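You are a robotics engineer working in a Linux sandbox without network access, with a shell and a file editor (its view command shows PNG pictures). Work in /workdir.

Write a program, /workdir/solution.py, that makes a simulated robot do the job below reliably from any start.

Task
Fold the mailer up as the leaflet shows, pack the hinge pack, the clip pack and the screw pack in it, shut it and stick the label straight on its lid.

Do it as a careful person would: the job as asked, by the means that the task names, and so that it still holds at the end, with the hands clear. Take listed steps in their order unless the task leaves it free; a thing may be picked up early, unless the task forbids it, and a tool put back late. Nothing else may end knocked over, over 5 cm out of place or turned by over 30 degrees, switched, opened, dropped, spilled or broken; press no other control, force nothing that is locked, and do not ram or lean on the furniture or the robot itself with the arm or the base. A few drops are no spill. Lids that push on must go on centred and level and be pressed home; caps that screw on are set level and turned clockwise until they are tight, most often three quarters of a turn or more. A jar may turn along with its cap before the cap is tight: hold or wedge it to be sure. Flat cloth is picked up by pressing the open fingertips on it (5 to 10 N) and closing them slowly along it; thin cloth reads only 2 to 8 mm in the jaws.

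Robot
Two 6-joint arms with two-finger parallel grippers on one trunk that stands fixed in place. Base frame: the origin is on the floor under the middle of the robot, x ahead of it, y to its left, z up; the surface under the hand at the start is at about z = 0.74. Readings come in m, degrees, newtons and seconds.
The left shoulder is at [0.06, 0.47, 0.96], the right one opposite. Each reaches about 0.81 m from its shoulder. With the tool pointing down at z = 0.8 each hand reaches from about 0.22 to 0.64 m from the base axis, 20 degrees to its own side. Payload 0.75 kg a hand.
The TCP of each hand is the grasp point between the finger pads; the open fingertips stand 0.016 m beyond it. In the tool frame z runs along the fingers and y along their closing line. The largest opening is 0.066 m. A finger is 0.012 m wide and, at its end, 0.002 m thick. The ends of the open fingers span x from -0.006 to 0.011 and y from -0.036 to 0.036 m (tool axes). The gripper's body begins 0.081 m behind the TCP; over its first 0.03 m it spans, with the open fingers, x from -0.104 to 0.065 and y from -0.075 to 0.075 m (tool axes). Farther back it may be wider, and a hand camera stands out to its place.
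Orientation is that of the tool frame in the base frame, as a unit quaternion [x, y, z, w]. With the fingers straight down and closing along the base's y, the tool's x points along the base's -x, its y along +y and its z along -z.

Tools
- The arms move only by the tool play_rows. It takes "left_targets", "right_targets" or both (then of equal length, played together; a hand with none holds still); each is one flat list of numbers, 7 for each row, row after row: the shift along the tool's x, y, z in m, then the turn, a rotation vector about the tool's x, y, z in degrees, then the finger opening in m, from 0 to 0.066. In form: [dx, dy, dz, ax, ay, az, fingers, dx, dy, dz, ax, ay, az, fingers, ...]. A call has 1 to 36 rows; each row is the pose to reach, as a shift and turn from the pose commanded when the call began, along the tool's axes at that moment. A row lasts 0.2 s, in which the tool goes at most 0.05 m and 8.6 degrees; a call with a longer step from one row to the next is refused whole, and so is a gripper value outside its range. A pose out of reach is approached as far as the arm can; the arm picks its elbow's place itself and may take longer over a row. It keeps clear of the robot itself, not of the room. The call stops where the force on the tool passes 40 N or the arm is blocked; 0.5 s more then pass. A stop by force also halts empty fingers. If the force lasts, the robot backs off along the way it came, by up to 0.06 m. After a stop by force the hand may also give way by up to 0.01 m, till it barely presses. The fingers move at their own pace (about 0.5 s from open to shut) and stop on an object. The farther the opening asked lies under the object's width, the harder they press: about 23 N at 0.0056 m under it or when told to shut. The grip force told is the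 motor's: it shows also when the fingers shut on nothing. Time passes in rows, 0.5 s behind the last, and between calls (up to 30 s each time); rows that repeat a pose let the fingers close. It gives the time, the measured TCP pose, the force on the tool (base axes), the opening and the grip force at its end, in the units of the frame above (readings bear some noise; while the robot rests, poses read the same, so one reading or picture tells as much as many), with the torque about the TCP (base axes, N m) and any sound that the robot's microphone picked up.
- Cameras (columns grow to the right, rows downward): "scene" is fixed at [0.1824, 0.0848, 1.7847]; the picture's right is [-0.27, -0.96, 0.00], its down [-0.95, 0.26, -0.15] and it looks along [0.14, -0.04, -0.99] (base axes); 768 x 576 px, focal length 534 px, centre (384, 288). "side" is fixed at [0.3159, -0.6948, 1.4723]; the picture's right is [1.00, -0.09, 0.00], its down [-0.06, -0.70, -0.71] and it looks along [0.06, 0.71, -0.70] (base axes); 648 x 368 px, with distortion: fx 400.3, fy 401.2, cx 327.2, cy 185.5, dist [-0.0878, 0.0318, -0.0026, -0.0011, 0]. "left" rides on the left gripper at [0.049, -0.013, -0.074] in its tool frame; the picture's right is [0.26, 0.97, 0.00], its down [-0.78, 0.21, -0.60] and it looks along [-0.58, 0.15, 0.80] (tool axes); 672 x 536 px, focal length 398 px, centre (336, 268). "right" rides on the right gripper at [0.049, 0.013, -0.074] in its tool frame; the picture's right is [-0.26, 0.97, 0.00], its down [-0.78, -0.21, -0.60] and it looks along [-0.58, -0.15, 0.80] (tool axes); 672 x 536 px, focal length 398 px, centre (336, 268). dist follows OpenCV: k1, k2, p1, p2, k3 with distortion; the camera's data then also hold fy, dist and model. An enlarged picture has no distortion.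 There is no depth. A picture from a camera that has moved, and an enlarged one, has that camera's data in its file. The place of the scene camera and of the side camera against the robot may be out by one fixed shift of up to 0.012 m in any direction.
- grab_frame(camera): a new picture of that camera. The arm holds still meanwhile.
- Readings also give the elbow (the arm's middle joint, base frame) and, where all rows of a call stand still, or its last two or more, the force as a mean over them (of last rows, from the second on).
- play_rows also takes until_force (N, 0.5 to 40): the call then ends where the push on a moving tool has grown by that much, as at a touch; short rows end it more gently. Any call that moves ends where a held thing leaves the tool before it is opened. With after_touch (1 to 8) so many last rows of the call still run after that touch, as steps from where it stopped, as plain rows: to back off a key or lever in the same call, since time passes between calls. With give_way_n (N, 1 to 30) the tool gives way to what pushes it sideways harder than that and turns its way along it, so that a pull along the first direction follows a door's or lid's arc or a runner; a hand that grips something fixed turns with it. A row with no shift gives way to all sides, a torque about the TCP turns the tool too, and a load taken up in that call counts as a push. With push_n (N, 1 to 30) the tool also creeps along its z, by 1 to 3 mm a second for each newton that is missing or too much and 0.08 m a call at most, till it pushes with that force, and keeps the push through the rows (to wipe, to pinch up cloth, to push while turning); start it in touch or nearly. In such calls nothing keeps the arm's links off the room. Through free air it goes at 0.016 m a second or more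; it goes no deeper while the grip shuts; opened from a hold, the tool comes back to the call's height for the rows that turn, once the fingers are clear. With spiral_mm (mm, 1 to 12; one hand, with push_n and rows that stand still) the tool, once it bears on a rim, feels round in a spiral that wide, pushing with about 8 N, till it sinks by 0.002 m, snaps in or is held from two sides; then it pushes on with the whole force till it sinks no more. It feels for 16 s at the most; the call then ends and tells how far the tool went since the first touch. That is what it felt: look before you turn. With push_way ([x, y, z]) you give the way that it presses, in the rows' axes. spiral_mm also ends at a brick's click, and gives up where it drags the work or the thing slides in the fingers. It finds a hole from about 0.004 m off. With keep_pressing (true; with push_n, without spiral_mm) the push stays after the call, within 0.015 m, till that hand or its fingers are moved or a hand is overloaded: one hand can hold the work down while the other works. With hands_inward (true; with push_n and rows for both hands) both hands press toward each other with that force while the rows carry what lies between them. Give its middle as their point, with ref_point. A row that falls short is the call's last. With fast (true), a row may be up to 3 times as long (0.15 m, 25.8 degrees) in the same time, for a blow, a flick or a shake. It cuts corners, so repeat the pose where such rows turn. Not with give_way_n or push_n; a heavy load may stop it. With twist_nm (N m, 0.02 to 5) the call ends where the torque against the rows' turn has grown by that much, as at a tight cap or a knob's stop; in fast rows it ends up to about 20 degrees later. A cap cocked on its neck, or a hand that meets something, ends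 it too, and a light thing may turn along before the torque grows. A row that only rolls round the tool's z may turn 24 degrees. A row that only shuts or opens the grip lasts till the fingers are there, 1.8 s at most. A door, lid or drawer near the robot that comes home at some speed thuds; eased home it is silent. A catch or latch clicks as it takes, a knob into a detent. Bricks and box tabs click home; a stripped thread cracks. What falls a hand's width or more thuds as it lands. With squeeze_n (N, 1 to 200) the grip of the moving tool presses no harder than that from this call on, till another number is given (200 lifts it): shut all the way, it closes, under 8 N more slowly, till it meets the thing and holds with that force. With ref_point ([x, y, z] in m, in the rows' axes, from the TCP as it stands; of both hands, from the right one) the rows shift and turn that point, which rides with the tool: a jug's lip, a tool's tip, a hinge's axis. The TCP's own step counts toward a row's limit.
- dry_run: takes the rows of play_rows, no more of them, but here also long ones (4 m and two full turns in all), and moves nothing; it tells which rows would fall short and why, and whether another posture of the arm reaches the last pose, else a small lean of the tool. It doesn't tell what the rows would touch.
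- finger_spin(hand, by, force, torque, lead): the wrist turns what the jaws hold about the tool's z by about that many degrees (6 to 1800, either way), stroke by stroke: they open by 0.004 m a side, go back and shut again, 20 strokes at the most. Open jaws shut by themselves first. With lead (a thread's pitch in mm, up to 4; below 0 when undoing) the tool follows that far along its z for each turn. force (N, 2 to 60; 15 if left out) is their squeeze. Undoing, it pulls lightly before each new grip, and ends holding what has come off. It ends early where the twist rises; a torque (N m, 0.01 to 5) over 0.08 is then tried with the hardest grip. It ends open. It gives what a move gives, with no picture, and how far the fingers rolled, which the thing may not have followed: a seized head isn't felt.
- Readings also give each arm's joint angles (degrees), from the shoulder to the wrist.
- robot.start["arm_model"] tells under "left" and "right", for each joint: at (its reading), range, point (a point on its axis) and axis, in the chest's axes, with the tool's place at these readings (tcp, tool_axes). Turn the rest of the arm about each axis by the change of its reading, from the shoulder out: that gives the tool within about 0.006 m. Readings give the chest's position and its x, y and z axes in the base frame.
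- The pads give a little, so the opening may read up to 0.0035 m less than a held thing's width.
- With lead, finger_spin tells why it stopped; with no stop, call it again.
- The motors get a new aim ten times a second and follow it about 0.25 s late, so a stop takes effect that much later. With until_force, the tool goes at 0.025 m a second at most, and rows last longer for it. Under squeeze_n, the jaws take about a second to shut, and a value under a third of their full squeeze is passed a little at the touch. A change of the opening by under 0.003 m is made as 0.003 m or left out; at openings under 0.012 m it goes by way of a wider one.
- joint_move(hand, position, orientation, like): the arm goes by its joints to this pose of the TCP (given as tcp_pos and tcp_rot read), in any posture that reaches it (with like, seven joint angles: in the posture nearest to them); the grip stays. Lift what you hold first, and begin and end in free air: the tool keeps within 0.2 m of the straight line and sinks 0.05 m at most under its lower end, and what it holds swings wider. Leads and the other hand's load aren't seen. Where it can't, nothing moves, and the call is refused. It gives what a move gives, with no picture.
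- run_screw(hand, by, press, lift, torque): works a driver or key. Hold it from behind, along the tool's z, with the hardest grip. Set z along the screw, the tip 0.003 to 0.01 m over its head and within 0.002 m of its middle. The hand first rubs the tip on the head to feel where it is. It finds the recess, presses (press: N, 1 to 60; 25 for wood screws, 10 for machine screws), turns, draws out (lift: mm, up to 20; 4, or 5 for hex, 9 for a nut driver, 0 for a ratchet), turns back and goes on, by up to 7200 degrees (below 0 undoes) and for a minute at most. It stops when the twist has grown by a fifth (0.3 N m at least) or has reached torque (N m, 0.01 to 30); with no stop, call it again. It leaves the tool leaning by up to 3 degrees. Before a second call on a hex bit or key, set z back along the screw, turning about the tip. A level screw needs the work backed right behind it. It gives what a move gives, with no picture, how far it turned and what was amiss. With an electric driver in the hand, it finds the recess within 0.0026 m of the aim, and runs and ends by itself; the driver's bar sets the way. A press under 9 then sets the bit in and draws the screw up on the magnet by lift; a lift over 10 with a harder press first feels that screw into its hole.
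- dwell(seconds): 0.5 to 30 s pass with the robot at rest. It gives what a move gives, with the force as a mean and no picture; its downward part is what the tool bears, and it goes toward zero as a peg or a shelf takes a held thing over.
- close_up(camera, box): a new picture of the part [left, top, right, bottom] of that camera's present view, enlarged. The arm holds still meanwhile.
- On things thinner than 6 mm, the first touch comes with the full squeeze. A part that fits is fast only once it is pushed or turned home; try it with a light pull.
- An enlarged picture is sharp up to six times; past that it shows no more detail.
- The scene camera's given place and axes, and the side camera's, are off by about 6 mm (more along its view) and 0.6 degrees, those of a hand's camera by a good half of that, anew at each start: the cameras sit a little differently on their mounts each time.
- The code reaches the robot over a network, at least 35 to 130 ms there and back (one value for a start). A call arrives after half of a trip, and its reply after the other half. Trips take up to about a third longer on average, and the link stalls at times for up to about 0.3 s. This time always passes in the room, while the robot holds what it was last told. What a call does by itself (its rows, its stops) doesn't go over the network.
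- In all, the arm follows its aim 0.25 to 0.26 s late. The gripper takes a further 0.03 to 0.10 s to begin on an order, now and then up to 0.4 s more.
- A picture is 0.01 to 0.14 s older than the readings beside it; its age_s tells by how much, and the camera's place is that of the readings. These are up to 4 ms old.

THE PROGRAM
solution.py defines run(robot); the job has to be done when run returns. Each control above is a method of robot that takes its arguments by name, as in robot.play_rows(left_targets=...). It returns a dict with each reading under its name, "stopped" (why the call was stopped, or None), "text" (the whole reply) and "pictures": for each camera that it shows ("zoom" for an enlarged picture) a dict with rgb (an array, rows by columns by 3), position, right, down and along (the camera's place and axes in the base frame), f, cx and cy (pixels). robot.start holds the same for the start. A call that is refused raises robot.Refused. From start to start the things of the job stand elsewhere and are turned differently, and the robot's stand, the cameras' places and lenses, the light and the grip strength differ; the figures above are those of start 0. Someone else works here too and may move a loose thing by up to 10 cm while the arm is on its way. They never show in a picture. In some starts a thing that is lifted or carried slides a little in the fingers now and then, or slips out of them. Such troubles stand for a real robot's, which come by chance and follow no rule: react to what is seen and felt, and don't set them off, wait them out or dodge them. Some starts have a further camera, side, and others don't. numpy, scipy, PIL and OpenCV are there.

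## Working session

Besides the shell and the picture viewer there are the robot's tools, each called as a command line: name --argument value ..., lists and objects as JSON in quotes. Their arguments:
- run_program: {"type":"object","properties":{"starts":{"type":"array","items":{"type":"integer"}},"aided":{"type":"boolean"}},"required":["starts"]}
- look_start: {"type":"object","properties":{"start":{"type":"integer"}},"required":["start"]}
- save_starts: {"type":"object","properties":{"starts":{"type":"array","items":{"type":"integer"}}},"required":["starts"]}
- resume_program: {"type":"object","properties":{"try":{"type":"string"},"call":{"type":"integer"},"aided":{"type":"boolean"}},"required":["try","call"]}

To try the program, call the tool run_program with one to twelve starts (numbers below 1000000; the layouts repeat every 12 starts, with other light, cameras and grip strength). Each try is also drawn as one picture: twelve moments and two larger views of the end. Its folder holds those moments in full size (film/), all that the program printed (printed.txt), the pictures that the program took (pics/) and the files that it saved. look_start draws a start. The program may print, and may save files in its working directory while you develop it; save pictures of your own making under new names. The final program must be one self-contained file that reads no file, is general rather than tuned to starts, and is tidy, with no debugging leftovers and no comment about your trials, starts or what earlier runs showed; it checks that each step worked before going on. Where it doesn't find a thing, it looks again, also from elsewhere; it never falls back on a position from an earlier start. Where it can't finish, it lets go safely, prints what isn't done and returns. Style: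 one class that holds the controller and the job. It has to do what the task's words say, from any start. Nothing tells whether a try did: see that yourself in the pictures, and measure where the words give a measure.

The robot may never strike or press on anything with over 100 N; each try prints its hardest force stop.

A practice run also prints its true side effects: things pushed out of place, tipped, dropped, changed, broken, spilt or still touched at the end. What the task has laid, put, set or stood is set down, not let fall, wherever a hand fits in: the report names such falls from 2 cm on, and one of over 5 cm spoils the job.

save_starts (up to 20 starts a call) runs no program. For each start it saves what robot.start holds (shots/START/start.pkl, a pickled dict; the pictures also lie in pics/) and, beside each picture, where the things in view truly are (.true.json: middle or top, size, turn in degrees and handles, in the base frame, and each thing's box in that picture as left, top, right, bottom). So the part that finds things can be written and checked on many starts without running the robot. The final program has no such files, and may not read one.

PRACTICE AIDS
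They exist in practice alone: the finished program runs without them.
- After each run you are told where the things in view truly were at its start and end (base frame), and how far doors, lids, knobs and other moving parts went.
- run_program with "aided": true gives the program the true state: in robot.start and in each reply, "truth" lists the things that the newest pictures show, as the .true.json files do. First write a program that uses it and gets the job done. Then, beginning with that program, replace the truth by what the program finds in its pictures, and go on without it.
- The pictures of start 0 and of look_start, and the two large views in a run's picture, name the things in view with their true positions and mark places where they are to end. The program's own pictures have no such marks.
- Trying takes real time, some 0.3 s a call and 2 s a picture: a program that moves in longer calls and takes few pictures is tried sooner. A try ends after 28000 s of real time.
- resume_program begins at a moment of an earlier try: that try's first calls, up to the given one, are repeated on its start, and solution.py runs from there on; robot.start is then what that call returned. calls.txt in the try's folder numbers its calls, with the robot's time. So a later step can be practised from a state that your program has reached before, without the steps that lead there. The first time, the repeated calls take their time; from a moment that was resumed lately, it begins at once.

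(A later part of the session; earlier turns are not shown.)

```bash
cd /workdir && sed -n 262,322p src/a_head.py; cat src/c_cal.py
```

```text
# and opening of the hand; the push along x and z. RAISE works with the lower finger and ROLL with the upper one.
RAISE = [(216, 45, 80, 66, 0, 0), (216, 7, 80, 66, 0, 0), (203, 8, 80, 66, -0.8, 0), (196, 19, 80, 66, -1.5, 0.3),
         (186, 30, 80, 66, -1.5, 0.3), (162, 59, 78, 66, -1.2, 0.1), (131, 81, 72, 50, -1.1, -0.1),
         (95, 88, 69, 40, -1, -0.5), (66, 81, 69, 36, -1, -1), (58, 66, 69, 36, -0.7, -1.6), (57, 52, 69, 36, -0.3, -1.7)]
ROLL = [(152, 100, 69, 46, 0, 0), (140, 67, 69, 46, 0, 0), (128, 67, 69, 46, -0.5, 0), (105, 72, 69, 46, -1.2, -0.3),
        (80, 69, 69, 46, -1.2, -0.8), (56, 65, 69, 46, -2.5, -1), (63, 57, 76, 37, -2.5, -2.5), (69, 51, 82, 30, -2.5, -4),
        (70, 44, 86, 29, -2, -4), (70, 30, 88, 29, -1.5, -4), (70, 12, 89, 29, -0.5, -4), (71, 12, 89, 28, 0, 0)]
PINCH = [(x, 12, 89, opening, 0, 0) for x, opening in ((78, 21), (83, 16), (87, 12), (89, 9), (89, 6))]
# The stroke that shuts the lid, with the far finger on the lid and the near one on the tuck flap. Each row: the
# lid's angle; y of the far finger, as on the flat blank; pitch and opening of the hand; the push along y and z.
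TIP_LID = [(-7, 198, 97, 66, 0, 0), (15, 198, 97, 66, -1.3, -0.4), (40, 198, 97, 66, -1, -1.2), (60, 198, 95, 66, -0.7, -2),
           (80, 198, 90, 66, -0.3, -3)]
STRADDLE = [(60, 198, 95, 66, -0.3, -0.6), (38, 200, 99, 66, 0, 0), (32, 184, 103, 66, 0, 0), (46, 176, 102, 66, -0.2, -0.3)]
PRESS_LID = [(74, 176, 66, 41, 0.3, -6), (79, 176, 80, 41, 0, -7), (82, 176, 82, 58, 0, -5), (90, 176, 82, 58, 0, -14)]


def blank_edges():
    """Points on the blank's plain edges, their outward normals, and which of them belong to slots."""
    points, normals, slot = [], [], []
    for k, polygon in enumerate([OUTLINE] + SLOTS):
        for a, b in zip(polygon, np.roll(polygon, -1, 0)):
            length, (x, y) = norm(b - a), abs(a + b) / 2
            if length < 8 or x > 214 or (97 < x < 146 and 53 < y < 58):
                continue
            t = (b - a) / length
            for u in np.linspace(2, length - 2, max(2, int(length / 4))):
                points.append([*(a + t * u), 3])
                normals.append([t[1], -t[0], 0])
                slot.append(k > 0)
    return A(points), A(normals), A(slot)


EDGE, EDGE_OUT, EDGE_SLOT = blank_edges()


class View:
    """A picture with its pinhole camera: axes (right, down, along as columns) and place."""

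    def __init__(self, picture):
        self.rgb = picture["rgb"]
        self.f, self.centre = picture["f"], A([picture["cx"], picture["cy"]])
        u, _, v = np.linalg.svd(np.c_[picture["right"], picture["down"], picture["along"]])
        self.axes, self.place = u @ v, 1000 * A(picture["position"], float)
        self.soft = cv2.GaussianBlur(self.rgb.astype(np.float32), (0, 0), 0.7)

    def pixel(self, points):
        q = (points - self.place) @ self.axes
        return self.centre + self.f * q[..., :2] / np.maximum(q[..., 2:], 1.0)

    def point(self, pixels, height):
        """Where the rays through these pixels meet a level plane."""
        ray = np.concatenate([(pixels - self.centre) / self.f, np.ones_like(pixels[..., :1])], -1) @ self.axes.T
        return self.place + ray * (height - self.place[2]) / ray[..., 2:]

    def holds(self, pixels, margin=4):
        return ((pixels > margin) & (pixels < A(self.rgb.shape[1::-1]) - margin)).all(-1)

    def edges(self, image, points, along, outward, reach, hidden=None, ridge=False):
        """Seeks the sharpest fall of `image` across each edge point, or its ridge, within `reach` pixels.

        Gives the pixels found, the edge normals in the picture and the size of the fall."""
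    # ------------------------------------------------------------------ cameras and calibration
    def scene_view(self, middle=None, width=None):
        """A picture of the scene camera; with a middle (base frame), enlarged to that width there."""
        if middle is None:
            view = View(self.call("grab_frame", camera="scene")["pictures"]["scene"])
        else:
            size = A(self.scene.rgb.shape[1::-1])
            half = size / 2 * min(1, width * self.scene.f / norm(middle - self.scene.place) / size[0])
            at = np.clip(self.scene.pixel(middle), half, size - half)
            box = [int(v) for v in (*(at - half), *(at + half))]
            view = View(self.call("close_up", camera="scene", box=box)["pictures"]["zoom"])
        view.told = view.place, view.axes
        view.place, view.axes = view.place + self.scene_fix[:3], rotation(self.scene_fix[3:]) @ view.axes
        return view

    def hand_view(self, h):
        view = View(self.call("grab_frame", camera=h)["pictures"][h])
        place, tool = self.reading(h)
        view.hand, view.joints = h, self.joints(h)
        view.seat = (view.place - place) @ tool, tool.T @ view.axes
        return self.seat(view)

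    def seat(self, view, own=False):
        """Puts a hand camera where it truly is, in the base frame or in that of its own fingertips."""
        place, tool = (np.zeros(3), np.eye(3)) if own else self.true_pose(view.hand, view.joints)
        mount = self.mount[view.hand]
        view.place, view.axes = place + tool @ (view.seat[0] + mount[:3]), tool @ rotation(mount[3:]) @ view.seat[1]
        return view

    def plan_view(self, view, height, pitch=3.0):
        """The picture as a map of a level plane; gives it with the base coordinates of its pixels."""
        grid = np.stack([*np.meshgrid(np.arange(100, 800, pitch), np.arange(-600, 650, pitch), indexing="ij")], -1)
        at = view.pixel(np.dstack([grid, np.full(grid.shape[:2], height)])).astype(np.float32) - 0.5
        return cv2.remap(view.soft, at[..., 0], at[..., 1], cv2.INTER_LINEAR), grid

    @staticmethod
    def cardness(rgb):
        """From 0 to 1: how much a colour looks like brown card."""
        r, g, b = np.moveaxis(rgb, -1, 0)
        warmth, hue = (r - b) / (r + b + 10), (g - b) / (np.maximum(r - b, 0) + 3)
        return np.clip((warmth - 0.07) / 0.08, 0, 1) * (warmth < 0.62) * (hue > 0.25) * (hue < 1.0)

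    def seek_blank(self):
        """Finds the flat blank anywhere on the table; gives its frame as (x, y, yaw)."""
        colours, grid = self.plan_view(self.scene_view(), self.table + 3, 4.0)
        card = cv2.copyMakeBorder(self.cardness(colours).astype(np.float32) - 0.5, *[72] * 4, cv2.BORDER_CONSTANT, value=-0.5)
        best = (-1,)
        for yaw in range(0, 360, 3):
            shape = np.zeros((145, 145), np.uint8)
            corners = (OUTLINE @ turn("z", yaw)[:2, :2].T / 4 + 72)[:, ::-1]
            cv2.fillPoly(shape, [np.round(corners * 16).astype(np.int32)], 1, shift=4)
            pattern = 2.0 * shape - cv2.dilate(shape, np.ones((9, 9), np.uint8))
            _, score, _, (j, i) = cv2.minMaxLoc(cv2.matchTemplate(card, pattern.astype(np.float32), cv2.TM_CCORR))
            best = max(best, (2 * score / abs(pattern).sum(), *grid[i, j], yaw))
        if best[0] < 0.55:
            raise Trouble("the blank is not to be seen")
        return A(best[1:])

    def blank_marks(self, view, frame, table, reach, hidden=None):
        """Edge points of the flat blank as a picture shows them: which, at what pixel, normal and weight."""
        axes = turn("z", frame[2])
        points, outward = EDGE @ axes.T + [frame[0], frame[1], table], EDGE_OUT @ axes.T
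        brown = view.soft[..., 0] - view.soft[..., 2]
        at, normal, fall = view.edges(brown, points, np.cross([0, 0, 1], outward), outward, reach, hidden)
        good = (fall > 0.25 * np.percentile(brown, 85)) & ((points - view.place) @ view.axes[:, 2] > 20)
        good &= ~EDGE_SLOT | (reach <= 8)
        facing = ((view.place - points) * outward).sum(1) / norm(view.place - points) > 0.15
        return good, at[good], normal[good], np.where(facing, 0.3, 1.0)[good]

    @staticmethod
    def blank_misfit(view, frame, table, marks):
        good, at, normal, weight = marks
        points = EDGE[good] @ turn("z", frame[2]).T + [frame[0], frame[1], table]
        return weight * ((view.pixel(points) - at) * normal).sum(1)

    def find_blank(self):
        """Sets the mailer's frame from the scene camera's view of the flat blank; gives that view."""
        frame = self.seek_blank()
        view = self.scene_view(A([*frame[:2], self.table]) + turn("z", frame[2]) @ [0, 50, 0], 660)
        for reach in (16, 8, 4, 3):
            marks = self.blank_marks(view, frame, self.table, reach)
            frame = least_squares(lambda x: self.blank_misfit(view, x, self.table, marks), frame,
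                                  loss="cauchy", f_scale=reach / 6).x
        self.origin, self.yaw = A([*frame[:2], self.table]), wrap(frame[2])
        return view

    @staticmethod
    def finger_points(opening, back):
        """Corners of both fingers so far behind their ends: [finger, inner or outer, -x or +x side]."""
        half, thick, slope_in, slope_out, slope_low, slope_high = FINGER
        back = A(back, float)[:, None, None, None]
        x = A([-half, half]) + back * A([-slope_low, slope_high])
        y = A([-1, 1])[:, None, None] * (opening / 2 + A([[0], [thick]]) + back * A([[slope_in], [slope_out]]))
        return np.stack(np.broadcast_arrays(x, y, -back), -1)

    def finger_edges(self, opening):
        """Points, directions and outward ways of the fingers' outline as their own camera sees it."""
        c = self.finger_points(opening, np.r_[0, np.linspace(3, 28, 12)])
        points, along, outward = [], [], []
        for k in (0, 1):
            for line, out in ((c[1:, k, 1, 1], c[1:, k, 1, 1] - c[1:, k, 0, 0]),
                              (c[1:, k, 0, 0], c[1:, k, 0, 0] - c[1:, k, 1, 1]),
                              (np.linspace(*c[0, k, 0], 12)[2:-2], A([[0, 1 - 2 * k, 1.0]] * 8))):
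                points += [line]
                along += [np.gradient(line, axis=0)]
                outward += [0.1 * out]
        return map(np.vstack, (points, along, outward))

    def finger_mask(self, view, margin):
        """The part of a hand camera's picture that its open fingers hide."""
        mask = np.zeros(view.rgb.shape[:2], np.uint8)
        self.seat(view, own=True)
        corners = self.finger_points(66, [0, 55])
        for k in (0, 1):
            hull = cv2.convexHull(view.pixel(corners[:, k].reshape(-1, 3)).clip(-9999, 9999).astype(np.int32))
            cv2.fillConvexPoly(mask, hull, 1)
        self.seat(view)
        return cv2.dilate(mask, np.ones((2 * margin + 1,) * 2, np.uint8))

    def finger_marks(self, views, reach):
        view = self.seat(views[0], own=True)
        dark = -np.mean([v.soft[..., 0] for v in views], 0)
        at, normal, fall = view.edges(dark, *self.finger_edges(66), reach)
        return at, normal * (fall > 8)[:, None]

    def finger_misfit(self, view, marks):
        points = next(self.finger_edges(66))
        return ((self.seat(view, own=True).pixel(points) - marks[0]) * marks[1]).sum(1)

    def survey(self):
        """Pictures of the blank by both hand cameras."""
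        views = []
        for h in HANDS:
            for pose in SURVEY:
                place, tool = posed(h, pose[3:], *pose[:3])
                self.fly(**{h: (self.local([*HOME, TABLE] + turn("z", -90) @ place), turn("z", -90 - self.yaw) @ tool, 66)})
                self.call("dwell", seconds=0.5)
                views.append(self.hand_view(h))
            self.park(h)
        return views

    def fit_mount(self, views):
        """Fits a hand camera's place to the outline of its fingers; gives their edge marks."""
        h = views[0].hand

        def misfit(mount):
            self.mount[h] = mount
            return np.r_[self.finger_misfit(views[0], marks), mount / ARM_SPREAD[15:]]

        for reach in (30, 15, 6, 3):
            marks = self.finger_marks(views, reach)
            self.mount[h] = least_squares(misfit, self.mount[h], loss="cauchy", f_scale=max(1, reach / 6)).x
        return self.finger_marks(views, 3)

    def calibrate(self, views):
        """Fits the errors of the arms, the camera mounts and the blank's frame to the hand cameras' pictures."""
        own = {h: [v for v in views if v.hand == h] for h in HANDS}
        fingers = {h: self.fit_mount(own[h]) for h in HANDS}
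        hidden = {h: self.finger_mask(own[h][0], 7) for h in HANDS}
        spread = np.r_[12, 12, 1, 1.5, ARM_SPREAD, ARM_SPREAD]
        prior = np.r_[self.origin[:2], self.yaw, TABLE, np.zeros(42)]
        x = np.concatenate([prior[:4]] + [part[h] for h in HANDS for part in (self.zero, self.shift, self.wrist, self.mount)])

        def adopt(x):
            for h, errors in zip(HANDS, x[4:].reshape(2, -1)):
                self.zero[h], self.shift[h], self.wrist[h], self.mount[h] = np.split(errors, [6, 9, 15])

        def misfits(x):
            adopt(x)
            return ([3 * self.finger_misfit(own[h][0], fingers[h]) for h in HANDS]
                    + [self.blank_misfit(self.seat(v), x[:3], x[3], m) for v, m in zip(views, marks)])

        for reach in (60, 40, 24, 14, 8, 5, 4):
            adopt(x)
            marks = [self.blank_marks(self.seat(v), x[:3], x[3], reach, hidden[v.hand]) for v in views]
            scale, leeway = max(reach / 5, 1), spread * (1 if reach < 20 else np.r_[[1] * 4, [*[1] * 6, *[0.2] * 9, *[1] * 6] * 2])
            for _ in range(4):
                error = np.concatenate(misfits(x))
                slope = A([(np.concatenate(misfits(x + 0.01 * e)) - error) / 0.01 for e in np.eye(len(x))]).T
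                weight = 1 / (1 + (error / scale) ** 2) / (4 * scale) ** 2
                x = x - np.linalg.solve(slope.T * weight @ slope + np.diag(leeway ** -2.0),
                                        slope.T @ (weight * error) + (x - prior) / leeway ** 2)
        self.fit_error = [abs(e) for e in misfits(x)[2:]]
        self.table, self.origin, self.yaw = x[3], x[[0, 1, 3]], wrap(x[2])
        return all(sum((e < 2).sum() for e, v in zip(self.fit_error, views) if v.hand == h) > 400 for h in HANDS)

    def fix_scene(self, view):
        """Shifts and turns the scene camera so that it sees the blank where the hands do."""
        frame, (place, axes), x = [*self.origin[:2], self.yaw], view.told, self.scene_fix

        def misfit(x):
            view.place, view.axes = place + x[:3], rotation(x[3:]) @ axes
            return np.r_[self.blank_misfit(view, frame, self.table, marks), 4 * x / [8, 8, 9, 0.5, 0.5, 0.5]]

        for reach in (45, 20, 8, 4, 3):
            marks = self.blank_marks(view, frame, self.table, reach)
            x = least_squares(misfit, x, loss="soft_l1", f_scale=max(1, reach / 6)).x
            misfit(x)
        self.scene_fix = x
```

```bash
cd /workdir && cat src/c_see.py src/d_place.py src/dev.py
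```

```text
    # ------------------------------------------------------------------ seeing the folded mailer
    def placed(self, state):
        """Axes, shift and flat outline of each panel in the base frame."""
        frame, origin = turn("z", state["yaw"]), A([state["x"], state["y"], self.table])
        return {key: (frame @ axes, origin + frame @ shift, shape) for key, (axes, shift, shape) in panels(state).items()}

    def sketch(self, view, state):
        """The mailer as a view from above would show it: 1 on its faces and 2 on cut edges that face up."""
        image, parts = np.zeros(view.rgb.shape[:2], np.uint8), []
        for key, (axes, shift, shape) in self.placed(state).items():
            face = shape @ axes[:, :2].T + shift
            cuts = CUTS[key] @ axes.T + shift
            along = cuts[:, 1] - cuts[:, 0]
            upward = np.cross(along, axes[:, 2]) / norm(along)[:, None]
            upward *= np.sign(((cuts[:, 0] - face.mean(0)) * upward).sum(1))[:, None]
            parts.append((face[:, 2].max(), [face, face + 3 * axes[:, 2]], cuts[upward[:, 2] > 0.6]))
        for _, faces, cuts in sorted(parts, key=lambda part: part[0]):
            for face in np.round(16 * view.pixel(A(faces)) - 8).astype(np.int32):
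                cv2.fillPoly(image, [face], 1, shift=4)
            cv2.polylines(image, np.round(16 * view.pixel(cuts) - 8).astype(np.int32), False, 2, 2, shift=4)
        return image

    def hidden(self, view):
        """The part of a scene view that the arms hide."""
        mask = np.zeros(view.rgb.shape[:2], np.uint8)
        for h in HANDS:
            q = self.joints(h)
            (place, tool), links = self.true_pose(h, q), chain(h, q + self.zero[h])[1][1:4]
            wider = np.outer([1, 1, 1, 0, 0, 0, 0], [0, self.opening(h) / 2, 0]) + 5
            parts = [place + A(list(product(*zip(low - more, high + more)))) @ tool.T for (low, high), more in zip(HAND_BOXES, wider)]
            parts += [(ends[:, None] + 110 * (CUBE - UP / 2)).reshape(-1, 3) for ends in (links[:2], links[1:])]
            for part in parts:
                cv2.fillConvexPoly(mask, cv2.convexHull(view.pixel(part).clip(-9999, 9999).astype(np.int32)), 1)
        return mask

    def evidence(self, view):
        """Per pixel, what speaks for a face of the card, what for the dashes of a cut edge, and what is hidden."""
        red, blue, hidden = view.soft[..., 0], view.soft[..., 2], self.hidden(view)
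        warmth, rough = (red - blue) / (red + blue + 10), self.cardness(view.soft) > 0.5
        if rough.mean() < 0.01:
            raise Trouble("the mailer is not to be seen")
        card, table = np.median(warmth[rough]), np.median(warmth[~rough])
        face = np.clip(((warmth - table) / (card - table) - 0.68) / 0.3, -0.5, 0.5) * rough - 0.5 * ~rough
        grey = view.soft.mean(2)
        dashes = np.sqrt(cv2.cornerMinEigenVal(grey, 5).clip(0)) / (cv2.blur(grey, (7, 7)) + 25)
        return face * (hidden == 0), cv2.GaussianBlur(dashes, (0, 0), 1.2) * rough / 0.012, hidden

    def refine(self, view, evidence, state, expected, spread):
        """Draws the mailer's outline and cut edges onto those in the view; also gives the share of its outline found."""
        (_, dashes, hidden), keys = evidence, list(state)

        def rim(values, offset=0):
            axes, shift, _ = zip(*self.placed(dict(zip(keys, values))).values())
            axes, shift = A(axes)[RIM_PANEL], A(shift)[RIM_PANEL]
            return (axes @ (RIM + offset * UP)[..., None])[..., 0] + shift, (axes @ RIM_ALONG[..., None])[..., 0], axes[..., 2]

        def misfit(values):
            error = ((view.pixel(rim(values, offset)[0]) - at) * normal).sum(1)[good]
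            return np.r_[np.arcsinh(error / leeway) / 2, (values - [expected[k] for k in keys]) / [spread[k] for k in keys]]

        values = A([state[key] for key in keys])
        for reach in (9, 5, 3):
            image, (points, along, thick) = self.sketch(view, dict(zip(keys, values))), rim(values)
            across = unit(np.cross(along, points - view.place))
            drawn = [map_coordinates(image, view.pixel(points + k * across).T[::-1] - 0.5, order=0) for k in (-2.8, 0, 2.8)]
            shown = map_coordinates(hidden, view.pixel(points).T[::-1] - 0.5, order=0) == 0
            outward = across * np.where(drawn[2] == 0, 1, -1)[:, None]
            cut, outline = drawn[1] == 2, (drawn[0] == 0) != (drawn[2] == 0)
            offset = (~cut * 1.5 * np.sign((thick * outward).sum(1)))[:, None]
            edge = view.edges(view.soft[..., 0] - view.soft[..., 2], rim(values, offset)[0], along, outward, reach)
            ridge = view.edges(dashes, points, along, outward, reach, ridge=True)
            at, normal, leeway = np.where(cut[:, None], ridge[0], edge[0]), edge[1], reach / 4
            good = np.where(cut, ridge[2] > 1.5, outline & (edge[2] > 8)) & shown
            values = least_squares(misfit, values, max_nfev=5).x
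        return dict(zip(keys, values)), (edge[2] > 8)[outline & shown].sum() / ((outline & shown).sum() + 1)

    def fit(self, view, doubtful=()):
        """Fits the mailer's frame and creases to a view and tells how well; the doubtful creases may be at any angle."""
        evidence = face, dashes, hidden = self.evidence(view)
        cut = (np.maximum(face, 0) + np.minimum(dashes, 2.5) - 0.8) * (hidden == 0)
        area, creases = (norm(self.origin - view.place) / view.f) ** 2, self.folds
        state = expected = {"x": self.origin[0], "y": self.origin[1], "yaw": self.yaw, **creases}
        spread = {**dict.fromkeys(creases, 1.5), "front": 6, "back": 6, "x": 30, "y": 30, "yaw": 30}
        choices = {key: [side_folds(key[1], angles) for angles in SIDE_STATES] if key[0] == "outer"
                   else [{key: a} for a in np.arange(-30 if key[0] in EARS else 0, 120, 2.0)] for key in doubtful}
        spread.update({key: 30 for choice in choices.values() for key in choice[0]})

        def score(state):
            image = self.sketch(view, state)
            strain = sum(4 * abs(state[key] - angle) / spread[key] for key, angle in creases.items())
            return area * (face[image == 1].sum() + cut[image == 2].sum()) - strain

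        for step in (8, 4, 4, 2):
            for key in (key for key in state if spread[key] > 2):
                changes = [{key: state[key] + way * step / (1 + (key == "yaw"))} for way in (0, -1, 1)]
                state = max(({**state, **change} for change in changes + choices.get(key, []) * (step > 2)), key=score)
        state, share = self.refine(view, evidence, state, expected, spread)
        self.origin, self.yaw = A([state.pop("x"), state.pop("y"), self.table]), state.pop("yaw")
        self.folds = {key: state[key] if spread[key] > 2 else angle for key, angle in creases.items()}
        return share

    def seek_mailer(self):
        """Finds the mailer, as far as it is folded, anywhere on the table."""
        view = self.scene_view()
        face = self.evidence(view)[0]
        card = cv2.morphologyEx((face > 0).astype(np.uint8), cv2.MORPH_CLOSE, np.ones((5, 5), np.uint8))
        _, _, sizes, middles = cv2.connectedComponentsWithStats(card)
        seen, found = view.point(middles[1 + sizes[1:, 4].argmax()], self.table + 30), []
        for yaw in np.arange(-180, 180, 5.0) + self.yaw:
            state = {"x": seen[0], "y": seen[1], "yaw": yaw, **self.folds}
            drawn = view.point(np.argwhere(self.sketch(view, state)).mean(0)[::-1], self.table + 30)
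            state["x"], state["y"] = (2 * seen - drawn)[:2]
            gain = face[self.sketch(view, state) > 0].sum() * (1 - abs(yaw - self.yaw) / 1200)
            found.append((gain, state["x"], state["y"], wrap(yaw)))
        _, x, y, self.yaw = max(found)
        self.origin = A([x, y, self.table])

    def look(self, *doubtful):
        """Takes the hands away and measures the mailer anew; seeks it if it is not where it was."""
        self.park(*HANDS)
        folds, results = self.folds, []
        for attempt in range(3):
            self.folds = folds
            if attempt:
                self.seek_mailer()
            view = self.scene_view(self.world([0, 40, 30]), 600)
            more = ("front", "back", "lid") if attempt == 2 else ()
            results.append((self.fit(view, (*doubtful, *more)), self.origin, self.yaw, self.folds))
            if results[-1][0] > 0.7:
                break
        share, self.origin, self.yaw, self.folds = max(results, key=lambda result: result[0])
        if share < 0.4:
            raise Trouble("the mailer is not as it should be")
        return view

    def view_room(self):
        """Notes the post bin and the label feeder as things to keep clear of."""
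        view, inside = self.scene_view(), True
        for height in (35, 90):
            colours, grid = self.plan_view(view, self.table + height, 14)
            red, green, blue = np.moveaxis(colours, -1, 0)
            inside = inside & (green - blue > 0.55 * (green + 15)) & (red > 0.95 * green) & (grid[..., 0] > 520)
        rim = grid[cv2.morphologyEx(inside.astype(np.uint8), cv2.MORPH_OPEN, np.ones((2, 2), np.uint8)) > 0]
        x, y, _, yaw = self.seek_label(view)[:4]
        feeder = A(list(product(range(-60, 61, 15), range(-20, 101, 15), [FEEDER_HEIGHT]))) @ turn("z", yaw).T
        self.room = np.vstack([ROOM, feeder + [x, y, self.table]]
                              + [np.c_[rim, np.full(len(rim), self.table + height)] for height in (35, 90)])


    # ------------------------------------------------------------------ placing the blank
    def press(self, force=14, inward=0, **poses):
        """Comes down on (place, tool axes[, opening]) and keeps pressing there."""
        self.fly(**{h: (p[0] + [0, 0, 30], p[1], p[2] if len(p) > 2 else 0) for h, p in poses.items()})
        self.play({h: self.path(h, [(p[0] + [0, 0, 8],)], 13) for h, p in poses.items()})
        self.settle(*poses)
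        self.play({h: self.path(h, [(p[0],), (None, None, None, inward - force * UP)]) for h, p in poses.items()})
        for _ in range(5):
            sunk = {h: self.lag(h)[2] for h in poses if self.lag(h)[2] < -2.5}
            if not sunk:
                return
            self.play({h: self.path(h, [(self.aim(h)[0] + [0, 0, depth],)]) for h, depth in sunk.items()})
        raise Trouble("a hand finds nothing to press on")

    def release(self, *hands, up=30):
        """Takes the push off, parts the fingers, which may have caught the card, and lifts the hands."""
        self.play({h: self.path(h, [(None, None, None, 0 * UP), (None, None, max(10, self.grip[h])), (None,),
                                    (self.aim(h)[0] + up * UP,)], 15) for h in hands})

    def fingertip_for(self, h, track):
        """The steepest tool axes with which a hand can follow these places over the table, or None."""
        if self.world(track)[:, 0].min() < 270:
            return None
        tools = (pointing(55 * SIDE[h] - self.yaw, pitch, 30 * SIDE[h]) for pitch in (85, 72, 60))
        return next((tool for tool in tools if all(self.easy(h, place, tool) for place in track)), None)

    def plan_drag(self):
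        """Tracks and tool axes for two fingertips that drag the flat blank a stretch towards its home."""
        middle, rest = A([0, 62, 0.0]), wrap(-90 - self.yaw)
        spots = A([(x, y, 3) for x in range(-200, 201, 20) for y in range(-90, 241, 20)
                   if cv2.pointPolygonTest(OUTLINE.astype(np.float32), (x, y), True) > 16])
        for most, farthest in ((65, 150), (45, 150), (30, 100), (15, 80), (0, 50)):
            angle = np.clip(rest, -most, most)
            goal = [*HOME, 0] + turn("z", -90) @ middle - [55 * min(1, abs(rest - angle) / 20), 0, -self.table]
            shift = self.local(goal) - middle
            shift *= min(1, farthest / (norm(shift) + 1e-6))
            tracks = np.stack([middle + u * shift + (spots - middle) @ turn("z", u * angle).T for u in np.linspace(0, 1, 5)], 1)
            options = [[(track, tool) for track in tracks for tool in [self.fingertip_for(h, track)] if tool is not None]
                       for h in HANDS]
            pairs = sorted(product(*options), key=lambda pair: (
                abs(norm(pair[0][0][0] - pair[1][0][0]) - 240) + 0.5 * norm(pair[0][0][0] + pair[1][0][0] - 2 * middle)
                + 400 * (pair[0][1][2, 2] + pair[1][1][2, 2])))
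            for (left, left_tool), (right, right_tool) in pairs:
                if (self.world(left) - self.world(right))[:, 1].min() > 110 and all(
                        clearance(a + HAND @ left_tool.T, b, right_tool) > 32 for a, b in zip(left, right)):
                    return {"left": (left, left_tool), "right": (right, right_tool)}
        raise Trouble("the blank is out of reach")

    def drag(self, tracks, force=12):
        """Presses fingertips on the card and slides it along their tracks."""
        self.press(force, **{h: (track[0], tool) for h, (track, tool) in tracks.items()})
        count = int(max(norm(np.diff(track, axis=0)).max() for track, _ in tracks.values()) / 10) + 1
        plans = {}
        for h, (track, _) in tracks.items():
            track = track - track[0] + self.aim(h)[0]
            places = np.vstack([np.linspace(a, b, count + 1)[1:] for a, b in zip(track, track[1:])])
            ways = np.repeat(np.diff(track, axis=0), count, 0)
            pushes = 0.3 * force * ways / (norm(ways)[:, None] + 2) - [0, 0, force]
            plans[h] = self.path(h, [(place, None, None, push) for place, push in zip(places, pushes)])
        self.play(plans)
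        self.release(*tracks)

    def bring(self, x, y):
        """Slides the mailer by its floor till it lies square at that place before the robot."""
        shift, angle = self.local([x, y, self.table]), wrap(-90 - self.yaw)
        h = "left" if self.origin[1] + y > 30 else "right"
        place, tool = posed(h, (15, -12, 3), 150, 84, -120)
        self.drag({h: (A([u * shift + turn("z", u * angle) @ place for u in (0, 0.5, 1)]), tool)})
        self.origin, self.yaw = self.world(shift), -90.0

    def at_home(self):
        return norm(self.origin[:2] - HOME) < 9 and abs(wrap(self.yaw + 90)) < 3

    def get_ready(self):
        """Calibrates hands and cameras on the flat blank and brings it before the robot, lid away."""
        self.park(*HANDS)
        self.find_blank()
        for _ in range(5):
            before, at_home = self.world(OUTLINE @ np.eye(2, 3)), self.at_home()
            views = self.survey()
            view = self.find_blank()
            if norm(self.world(OUTLINE @ np.eye(2, 3)) - before).max() > 3:
                continue
            good = self.calibrate(views)
            self.fix_scene(view)
            if good and at_home:
                return
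            for _ in range(10):
                if self.at_home():
                    break
                self.drag(self.plan_drag())
                self.park(*HANDS)
                self.find_blank()
        raise Trouble("the blank could not be placed and measured")

import pickle, os, time, traceback
np.set_printoptions(precision=2, suppress=True, linewidth=200)
def print(*a):
    with open('log.txt', 'a') as f: f.write(' '.join(map(str, a)) + '\n')
def _enc(o):
    if isinstance(o,View): return {'__view__':{k:v for k,v in vars(o).items() if k!='soft'}}
    if isinstance(o,dict): return {k:_enc(v) for k,v in o.items()}
    if isinstance(o,(list,tuple)): return type(o)(_enc(v) for v in o)
    return o
def _dec(o):
    if isinstance(o,dict):
        if '__view__' in o:
            v=View.__new__(View); v.__dict__.update(o['__view__']); v.soft=cv2.GaussianBlur(v.rgb.astype(np.float32),(0,0),0.7); return v
        return {k:_dec(v) for k,v in o.items()}
    if isinstance(o,(list,tuple)): return type(o)(_dec(v) for v in o)
    return o
def dump(o,p): pickle.dump(_enc(o),open(p,'wb'))
def undump(p): return _dec(pickle.load(open(p,'rb')))
AB={'left':'L','right':'R','front':'f','back':'b','outer':'o','inner':'i','wall':'w','top':'t','ear':'e'}
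class Dev(Job):
    def __init__(s, robot, load=None):
        s.T={}; s.n=0; s.k=0; s.t0=time.time()
        if load:
            s.folds={}; s.room=ROOM; s.bent={h:1 for h in HANDS}; s.__dict__.update(undump(load)); s.folds={**dict.fromkeys(list(PANELS)[1:],0.),**s.folds}; s.robot=robot; s.k=0; s.trace=0; s.t0=time.time()
        else:
            super().__init__(robot); s.cams=dict(robot.start['pictures'])
            for t in robot.start.get('truth') or []: s.T[t['name']]=dict(t,t=0)
    def call(s,name,**a):
        r=super().call(name,**a); s.n+=1
        for t in r.get('truth') or []: s.T[t['name']]=dict(t,t=s.now['t'])
        if r.get('stopped'): print('STOP',s.n,r['stopped'])
        for l in r.get('text','').split('\n'):
            if name not in ('grab_frame','close_up') and l.strip() and not l.startswith(('t:','left_','right_','left joints','right joints','chest','truth','stops so far','stopped in')): print('TEXT',s.n,s.now['t'],l[:200])
        return r
    def play(s,plans,*a,**k):
        for h,p in plans.items():
            Q=A([r[0] for r in p])
            if abs(Q[:,4]).min()<18 and not k.get('fast'): print('near singular',s.n,h,Q[abs(Q[:,4]).argmin()].round())
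        try: super().play(plans,*a,**k)
        finally:
            if getattr(s,'trace',0) and not k.get('fast'):
                print(f"   {s.n} t={s.now['t']:.1f} "+' | '.join(f"{h[0]} p={s.pose(h)[0].round(1)} e={s.lag(h).round(1)} F={s.push[h].round(1)} op={s.opening(h):.0f}" for h in HANDS if h in plans or norm(s.push[h])>0))
    def check(s,name):
        d={k:v for k,v in s.__dict__.items() if k!='robot'}; dump(d,f'ck_{name}.pkl'); print(f'== checkpoint {name} call {s.n} t={s.now["t"]}')
    def show(s,tag,*hs):
        for h in hs:
            p,R=s.pose(h); a,Ra=s.aim(h)
            print(f"{tag} t={s.now['t']} {h[0]} p={np.round(p,1)} err={np.round(p-a,1)} rot={np.round(rotvec(R@Ra.T),1)} op={s.opening(h):.1f}")
    def snap(s,name,cams=('scene',),at=(0,30,30),size=420):
        s.k+=1
        for c in cams:
            if c in HANDS: p=s.call('grab_frame',camera=c)['pictures'][c]
            else:
                C=View(s.cams[c]); P=s.world(at); u,v=C.pixel(P); hh,ww=C.rgb.shape[:2]
                w=min(size*C.f/norm(P-C.place)/2,ww/2,hh/2*4/3); h=w*.75; u=np.clip(u,w,ww-w); v=np.clip(v,h,hh-h)
                p=s.call('close_up',camera=c,box=[int(u-w),int(v-h),int(u+w),int(v+h)])['pictures']['zoom']
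            cv2.imwrite(f's{s.k:02d}_{name}_{c}.png'.replace(' ','_'),p['rgb'][:,:,::-1])
        s.state(name)
    def state(s,tag=''):
        o=[]
        for n,t in sorted(s.T.items()):
            if 'now' in t and t['t']>=s.now['t']-.01 and abs(t['now'])>.5: o.append(''.join(AB.get(w,w) for w in n.split()[1:])+f"={t['now']:.0f}")
        m=s.T.get('mailer')
        if m: print('  ##',tag,'box',np.round(s.local(A(m['centre'])*1000)),round(wrap(m['yaw']-s.yaw)),'tilt',m['tilt'],'' if m['t']>=s.now['t']-.01 else '(old)',' '.join(o))
def run(robot):
    try: main(robot)
    except Exception: print(traceback.format_exc())
def lower(place,tool,g):
    y=tool[:,1]*np.sign(tool[2,1]); return A(place,float)+y*(g/2+2)
def _ang(s,tag=''):
    s.call('grab_frame',camera='scene'); s.state(tag)
Dev.ang=_ang
def _angle(s,name):
    s.call('grab_frame',camera='scene'); t=s.T.get('mailer '+name)
    return round(t['now'],1) if t and t['t']>=s.now['t']-.01 else None
Dev.angle=_angle
NAMES={'front':'front wall','back':'back wall','lid':'lid','tuck':'tuck flap'}
for m_,n_ in ((-1,'left'),(1,'right')):
    for k_,t_ in (('front ear','front ear'),('back ear','back ear'),('wing','lid wing'),('outer','outer wall'),('top','wall top'),('inner','inner wall')): NAMES[k_,m_]=n_+' '+t_
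def _true(s): return {k:s.T['mailer '+n]['now'] for k,n in NAMES.items() if 'mailer '+n in s.T and s.T['mailer '+n]['t']>=s.now['t']-.01}
Dev.true=_true
def _keep(s,name,view,doubt=()):
    s.k+=1; cv2.imwrite(f's{s.k:02d}_{name}.png',view.rgb[:,:,::-1])
    dump(dict(doubt=doubt,view=view,T=s.T,true=s.true(),origin=s.origin,yaw=s.yaw,folds=dict(s.folds),table=s.table),f'g{s.k:02d}_{name}.pkl')
Dev.keep=_keep
def load(robot,name='cal',run='024'):
    import glob
    F=[(abs(undump(f)['now']['t']-robot.start['t']),f) for f in glob.glob(f'/workdir/runs/{run}_start*/ck_{name}.pkl')]
    print('load',min(F)); return Dev(robot,load=min(F)[1])
def _look(j,*doubt):
    j.park(*HANDS); v=j.scene_view(j.world([0,40,30]),600); j.call("grab_frame",camera="scene"); name='_'.join(map(nm,doubt))[:30] or 'look'; j.keep(name,v,doubt)
    q=j.fit(v,doubt); j.state(name); T=j.true()
    print('     fit',round(q,3),j.origin[:2].round(1),round(j.yaw,1),' '.join(f"{nm(k)}={a:.0f}"+(f"({T[k]:.0f})" if k in T else '') for k,a in j.folds.items() if abs(a)>2 or abs(T.get(k,0))>2))
    return v
Dev.look=_look
def nm(k): return k if isinstance(k,str) else k[0].replace(' ear','E')+'LR'[k[1]>0]
```

```bash
cd /workdir && cat src/e_fold.py src/f_pack.py
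```

```text
    # ------------------------------------------------------------------ ways of folding
    def give(self, h, way):
        """How many mm the fingertips yield to each newton along that way."""
        axes, points, tip, _ = chain(h, self.goal[h])
        levers = np.cross(axes, tip - points) @ turn("z", self.yaw) @ way
        return (levers ** 2 / STIFFNESS).sum() / 1000

    def swing(self, h, stops, within=1.5, most=5):
        """Follows stops along a flap's arc, then pushes on along it till the fingertips are at the last one."""
        self.go(h, *stops, step=10)
        way, push, more = unit(stops[-1][0] - stops[-2][0]), self.push[h], 0
        for _ in range(5):
            short = -self.lag(h) @ way
            if abs(short) < within or more >= most:
                break
            more = min(most, more + 0.8 * short / self.give(h, way))
            print('  more', round(short, 1), round(more, 1))
            self.go(h, (None, None, None, push + more * way), (None,))

    def stroke(self, h, panel, keys, angle, push=1):
        """The stop of a stroke at that angle of the panel's crease."""
        keys = A(keys, float)
        x, y, z, azimuth, pitch, roll, opening, force = (np.interp(angle, keys[:, 0], column) for column in keys.T[1:])
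        point, tool = posed(h, (x, y, z), azimuth, pitch, roll)
        axes, shift, _ = panels({**self.folds, panel: angle})[panel]
        across = tool[:, 1] * np.sign(tool[2, 1])
        return axes @ point + shift + opening / 2 * across, tool, opening, push * force * axes[:, 2]

    def fold(self, h, panel, keys, start, end, step=5):
        """Takes a panel from its rest to that angle, holds it while the crease sets and lets it spring back."""
        self.swing(h, [self.stroke(h, panel, keys, a, np.clip((a - start) / 30, 0, 1))
                       for a in np.linspace(start, end, 2 + int((end - start) / step))])
        self.call("dwell", seconds=9)
        self.show('held', h); self.ang()
        rest = SET * end
        self.go(h, *[self.stroke(h, panel, keys, a, max(0, a - rest) / (end - rest))
                     for a in np.arange(end, rest - 15, -8)], step=15)
        self.folds[panel] = rest
        if panel in ("front", "back") and end > 140:        # the flat ears were bent back on the side walls
            self.folds.update({(panel + " ear", side): -20.0 for side in (-1, 1)})

    def push_over(self, h, panel, keys, end, lead, step=5):
        """Folds a panel with shut fingers that come up behind it from `lead` away."""
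        start = self.folds[panel] - 4
        place, tool, _, push = self.stroke(h, panel, keys, start)
        place = place - lead * unit(push)
        self.fly(**{h: (place - 70 * tool[:, 2], tool, 0)})
        self.go(h, (place,), step=20)
        self.settle(h, within=2.5)
        self.fold(h, panel, keys, start, end, step)
        self.back_off(h, 70)

    def crank(self, h, edge, tool, radius, angle, force, lift, aside=0):
        """Lifts a flat flap by its edge: the lower pad is pushed against it and takes it along on its arc."""
        across = tool[:, 1] * np.sign(tool[2, 1])
        edge, inward = edge + 33 * across, unit(across * [1, 1, 0])
        self.fly(**{h: (edge - 9 * inward + 30 * UP, tool, 66)})
        for force in force * A([1, 1.1, 1.2]):
            self.go(h, (edge - 9 * inward + 6 * UP,), step=13)
            self.settle(h, within=1.2)
            self.go(h, (edge - 8 * inward,), (None, None, None, -4 * UP), step=3)
            foot = edge + self.lag(h)[2] * UP
            self.go(h, *[(foot - 8 * (1 - u) * inward, None, None, 3 * u * inward - 1.5 * UP) for u in (0.25, 0.5, 0.75, 1)])
            self.go(h, (None, None, None, 3 * inward - 5 * UP), (None,))
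            self.go(h, (None, None, None, force * (inward + aside) - 4 * UP), (None, None, None, force * (inward + aside)))
            met, top, stops = self.lag(h) @ inward, np.radians(angle), []
            if met > 9:
                raise Trouble("the finger missed a flap's edge")
            for a in np.r_[1.5 / radius, np.linspace(3 / radius, top, int(radius * top / 2.5))]:
                radial, along = np.cos(a) * inward - np.sin(a) * UP, np.cos(a) * UP + np.sin(a) * inward
                stops.append((foot + (max(met, 0) + radius) * inward - radius * radial, None, None,
                              force * min(1, 1.75 - 1.5 * a) * (radial + aside) + lift * min(4 * a, 1) * along))
            self.go(h, *stops)
            slipped = self.lag(h) @ radial > 8
            print('crank', force, (foot - edge)[2].round(1), round(met, 1), self.lag(h), slipped)
            self.go(h, (None, None, None, 0 * UP), (self.aim(h)[0] * UP + (edge - 9 * inward) * [1, 1, 0],), step=15)
            if not slipped:
                return
        raise Trouble("a flap keeps slipping off the finger")

    def back_off(self, h, length=60):
        """Draws a hand back along its fingers."""
        place, tool = self.aim(h)
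        self.go(h, (None, None, None, 0 * UP), (place - length * tool[:, 2],))

    # ------------------------------------------------------------------ the walls
    def lift_back(self, attempt):
        """Gets a finger under the left wing and turns lid and back wall up like a page."""
        self.press(22, right=(A([70, 180, 3.0]), pointing(170, 60)))
        self.crank("left", *posed("left", (132.7, 180, 0), 180, 82, 90), 45, 32, 4.5 + attempt, 1.3)
        self.release("right")
        self.press(22, right=(A([25, -22, 6.0]), pointing(90, 55), 66))
        place, tool = self.stroke("left", "back", PAGE, 0)[:2]
        self.go("left", (place + [-30, 0, -2], tool), step=15)
        self.settle("left")
        self.go("left", (place + [-26, 0, -8.5],), (place + [-3, 0, -8.5], None, None, [0.6, 0, 0]), step=4)
        self.fold("left", "back", PAGE, 0, 88)
        self.folds["wing", -1] = 13
        self.back_off("left")
        self.release("right")

    def crease_back(self, angle):
        """Pushes the raised lid over from behind, so that the back wall is left standing."""
        self.press(22, right=(A([202, -10, 6.0]), pointing(180, 84, 180), 66))
        if self.folds["back"] < 66:
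            self.push_over("left", "back", BACK, 128, 7)
        self.push_over("left", "back", BACK_LOW, angle, 8)
        self.release("right")

    def raise_front(self, angle, attempt=0):
        """Lifts the front wall by its edge if it lies flat, and pushes it over so that it is left standing."""
        self.press(22, right=(A([71, 22, 3.0]), pointing(174, 45, 93)))
        if self.folds["front"] < 15:
            self.crank("left", *posed("left", (-57, -109, 0), 90, 79, 90), 55, 45, 6.5, 2.4, A([0.1, 0, 0]))
            self.folds["front"] = 22
            self.ang('cranked')
        start = max(24, self.folds["front"] - 7)
        place, tool = self.stroke("left", "front", FRONT, start)[:2]
        self.fly(left=(place + [0, -13, 45], tool, 66))
        self.go("left", (place + [0, -13, 0],), step=15)
        self.settle("left")
        self.go("left", (place,), step=5)
        self.fold("left", "front", FRONT, start, angle)
        self.go("left", (self.aim("left")[0] + [0, -5, 50],))
        self.release("right", up=15)

    def fold_ear(self, h, name, angle):
        """Pushes an ear in, low down where its wall gives least."""
        self.push_over(h, (name, SIDE[h]), EARS[name], angle, 10 if self.folds[name, SIDE[h]] > 10 else 24, 8)

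    def nudge(self, h, wall):
        """Pushes a wall upright again; folding an ear leans it outward."""
        stops = [self.stroke(h, wall, NUDGE[wall], angle, 0.5) for angle in range(62, 101, 4)]
        place, tool = stops[0][:2]
        self.fly(**{h: (place - 60 * tool[:, 2], tool, 0)})
        self.go(h, *stops, (None,), (None,), step=15)
        self.show('nudged', h); self.ang()
        self.go(h, *[(*stop[:3], 0 * UP) for stop in stops[-3::-2]], step=15)
        self.back_off(h)

    def side_stops(self, h, keys, finger):
        """The stops of a stroke across a side's creases; finger is 1 for the lower one and -1 for the upper."""
        stops = []
        for x, z, pitch, opening, push_x, push_z in keys:
            place, tool = posed(h, (x, -17, z), 180, pitch, -90)
            tool = turn("x", 5) @ tool
            stops.append((place + finger * opening / 2 * tool[:, 1] * np.sign(-SIDE[h] * tool[0, 1]), tool, opening,
                          A([SIDE[h] * push_x, 0, push_z])))
        return stops

    def hold_end(self, h):
        """Holds the mailer down at the hand's own end."""
        standing = self.folds["inner", SIDE[h]] > 45
        place, tool = posed(h, (94.5, -14, 58.5) if standing else (80, -14, 3), 180, 78, -90)
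        self.press(18, **{h: (place, turn("x", 6) @ tool)})

    def raise_side(self, h, attempt=0):
        self.crank(h, *posed(h, (212.7, -8, 0), 180, 82, -90), 59, 45, 4 + attempt, 1.1)
        self.snap('cranked')
        stops = self.side_stops(h, RAISE, 1)
        self.go(h, *stops[:2], step=15)
        self.settle(h, within=1.5)
        self.go(h, *stops[2:], step=8)
        self.call("dwell", seconds=5)
        self.snap('raised')
        self.go(h, *[(*stop[:3], 0 * UP) for stop in stops[:-4:-1]], (stops[-5][0] + 35 * UP,), step=15)

    def roll_side(self, h):
        """Turns the inner wall over and down, and pinches it to the outer wall till its tabs are over the slots."""
        stops = self.side_stops(h, ROLL, -1)
        self.fly(**{h: stops[0][:3]})
        self.go(h, *stops[1:8], step=7)
        self.ang()
        self.go(h, *stops[8:], step=4)
        self.ang()
        for stop in self.side_stops(h, PINCH, -1):
            self.go(h, stop, (None,), squeeze_n=20)
        self.ang()
        self.go(h, (None, None, 0), (None,), squeeze_n=5)
        self.go(h, (None, None, 0, -16 * UP), (None,), (None,))
        self.ang()
        self.go(h, (None, None, 30, 0 * UP), (None,), (self.aim(h)[0] + 70 * UP,))
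        self.folds.update({(name, SIDE[h]): 90.0 for name in ("front ear", "back ear", "outer", "top", "inner")})

    def lock_side(self, h):
        """Presses on a rolled wall so that its tabs click into the floor."""
        place, tool = posed(h, (93, -14, 60), 180, 80, -90)
        self.go(h, (place + 12 * UP, turn("x", 5) @ tool, 0), step=15)
        self.settle(h)
        self.go(h, (place,), (place - 2 * UP, None, None, -16 * UP), (None,), step=4)
        self.ang()
        self.release(h, up=60)


    # ------------------------------------------------------------------ the packs
    def find_pack(self, view, name):
        """Where a view shows a pack: its foot in the base frame, its yaw and its size as it lies; or None."""
        channel, least, (length, width, height), _ = PACKS[name]
        own = view.soft[..., channel]
        mask = (own - np.delete(view.soft, channel, 2).max(2)) / (own + 20) > least
        mask = cv2.morphologyEx(mask.astype(np.uint8), cv2.MORPH_CLOSE, np.ones((7, 7), np.uint8))
        ways, found = A([turn("z", angle)[:2, 0] for angle in range(0, 360, 10)]).T, []
        for blob in cv2.findContours(mask, cv2.RETR_EXTERNAL, cv2.CHAIN_APPROX_SIMPLE)[0]:
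            pixels = cv2.convexHull(blob)[:, 0] + 0.5
            outline = view.point(pixels, self.table + height)
            middle, area = outline.mean(0), cv2.contourArea(outline[:, :2].astype(np.float32))
            if not (0.25 < area / (length * width) < 3 and 170 < middle[0] < 760 and abs(middle[1]) < 640):
                continue
            scale = norm(middle - view.place) / view.f
            for size, yaw in product(A([(length, width, height), (length, height, width)]), (0, 60, 120)):
                def misfit(x):
                    corners = (CUBE * size) @ turn("z", x[2]).T + [x[0], x[1], self.table]
                    return scale * ((view.pixel(corners) @ ways).max(0) - (pixels @ ways).max(0) - 0.5)
                fit = least_squares(misfit, [*middle[:2], yaw], loss="cauchy", f_scale=1.5, max_nfev=30)
                found.append((fit.cost + 25 * (size[2] > height), A([*fit.x[:2], self.table]), fit.x[2], size))
        self.cost = min(found, key=lambda f: f[0])[0] if found else None
        return min(found, key=lambda f: f[0])[1:] if found else None

    def grasp_for(self, h, foot, yaw):
        """Fingertip place and tool axes with which a hand takes a pack by its long sides."""
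        place, points = self.local(foot) + 6 * UP, self.obstacles(h)
        place[2] += 3 * (abs(place[:2]) < [90, 54]).all()

        def ease(tool):
            joints = [self.solve(h, place + up * UP, tool) for up in (0, 60)]
            if any(q is None for q in joints):
                return -1
            return min(15, clearance(points, place, tool, 60), *(min(q[2] - 20, q[4] - 10, 175 - abs(q[5])) for q in joints))

        tool = max((pointing(yaw - self.yaw + flip, pitch, 180) for pitch in (72, 81, 60, 90) for flip in (0, 180)), key=ease)
        if ease(tool) < 0:
            raise Trouble("a pack is out of reach")
        return place, tool

    def holding(self, h, width):
        if abs(self.opening(h) + 1.5 - width) > 5:
            raise Trouble("the pack is not in the fingers")

    def take_pack(self, h, name, foot, yaw):
        """Checks a pack's place from close by, grips it gently and lifts it; gives its size as it lies."""
        for _ in range(3):
            place, tool = self.grasp_for(h, foot, yaw)
            self.fly(**{h: (place + 62 * UP + 12 * tool[:, 0], tool, 66)})
            self.call("dwell", seconds=0.5)
            seen = self.find_pack(self.hand_view(h), name)
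            if seen is None:
                raise Trouble(f"the {name} is not where it was")
            steady = norm(seen[0] - foot) < 14 and abs(wrap(seen[1] - yaw, 180)) < 20
            print('seen', name, seen, self.cost, seen[0] - foot)
            foot, yaw, size = seen
            if steady:
                break
        else:
            raise Trouble(f"the {name} keeps moving")
        place, tool = self.grasp_for(h, foot, yaw)
        self.fly(**{h: (place + (size[2] + 15) * UP, tool, size[1] + 20)})
        self.settle(h, within=1.5)
        self.go(h, (place + (size[2] - 17) * UP,), step=10)
        if self.lag(h)[2] > 4:
            raise Trouble(f"a finger came down on the {name}")
        self.go(h, (None, None, 0), (None,), (None,), squeeze_n=12)
        self.holding(h, size[1])
        self.go(h, (place + (size[2] + 25) * UP,), step=12)
        self.holding(h, size[1])
        return size

    def put_pack(self, h, name, size):
        """Carries a pack round the lid's wing and sets it down in its place, the hand leaning off the side wall."""
        x, y = PACKS[name][3]
        place, tool = A([x, y, size[2] - 8 + abs(x) / 12]), turn("y", -x / 4) @ pointing(90, 72, 180)
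        above = place + 70 * UP + [0, -14, 0]
        if abs(self.aim(h)[0][0]) > 130:
            self.fly(**{h: (above + [200 * SIDE[h] - x, -25, 0], tool)})
            self.holding(h, size[1])
        self.go(h, (self.aim(h)[0] * [1, 1, 0] + above * UP,), (above, tool), step=25)
        self.holding(h, size[1])
        self.go(h, (place + 24 * UP,), step=15)
        self.settle(h, within=1.2)
        self.go(h, (place,), (None, None, None, -3 * UP), step=6)
        self.holding(h, size[1])
        self.ang('down')
        self.go(h, (None, None, size[1] + 6, 0 * UP), (None,))
        self.go(h, (place - 25 * tool[:, 2],), (above + 15 * UP,), step=12)
```

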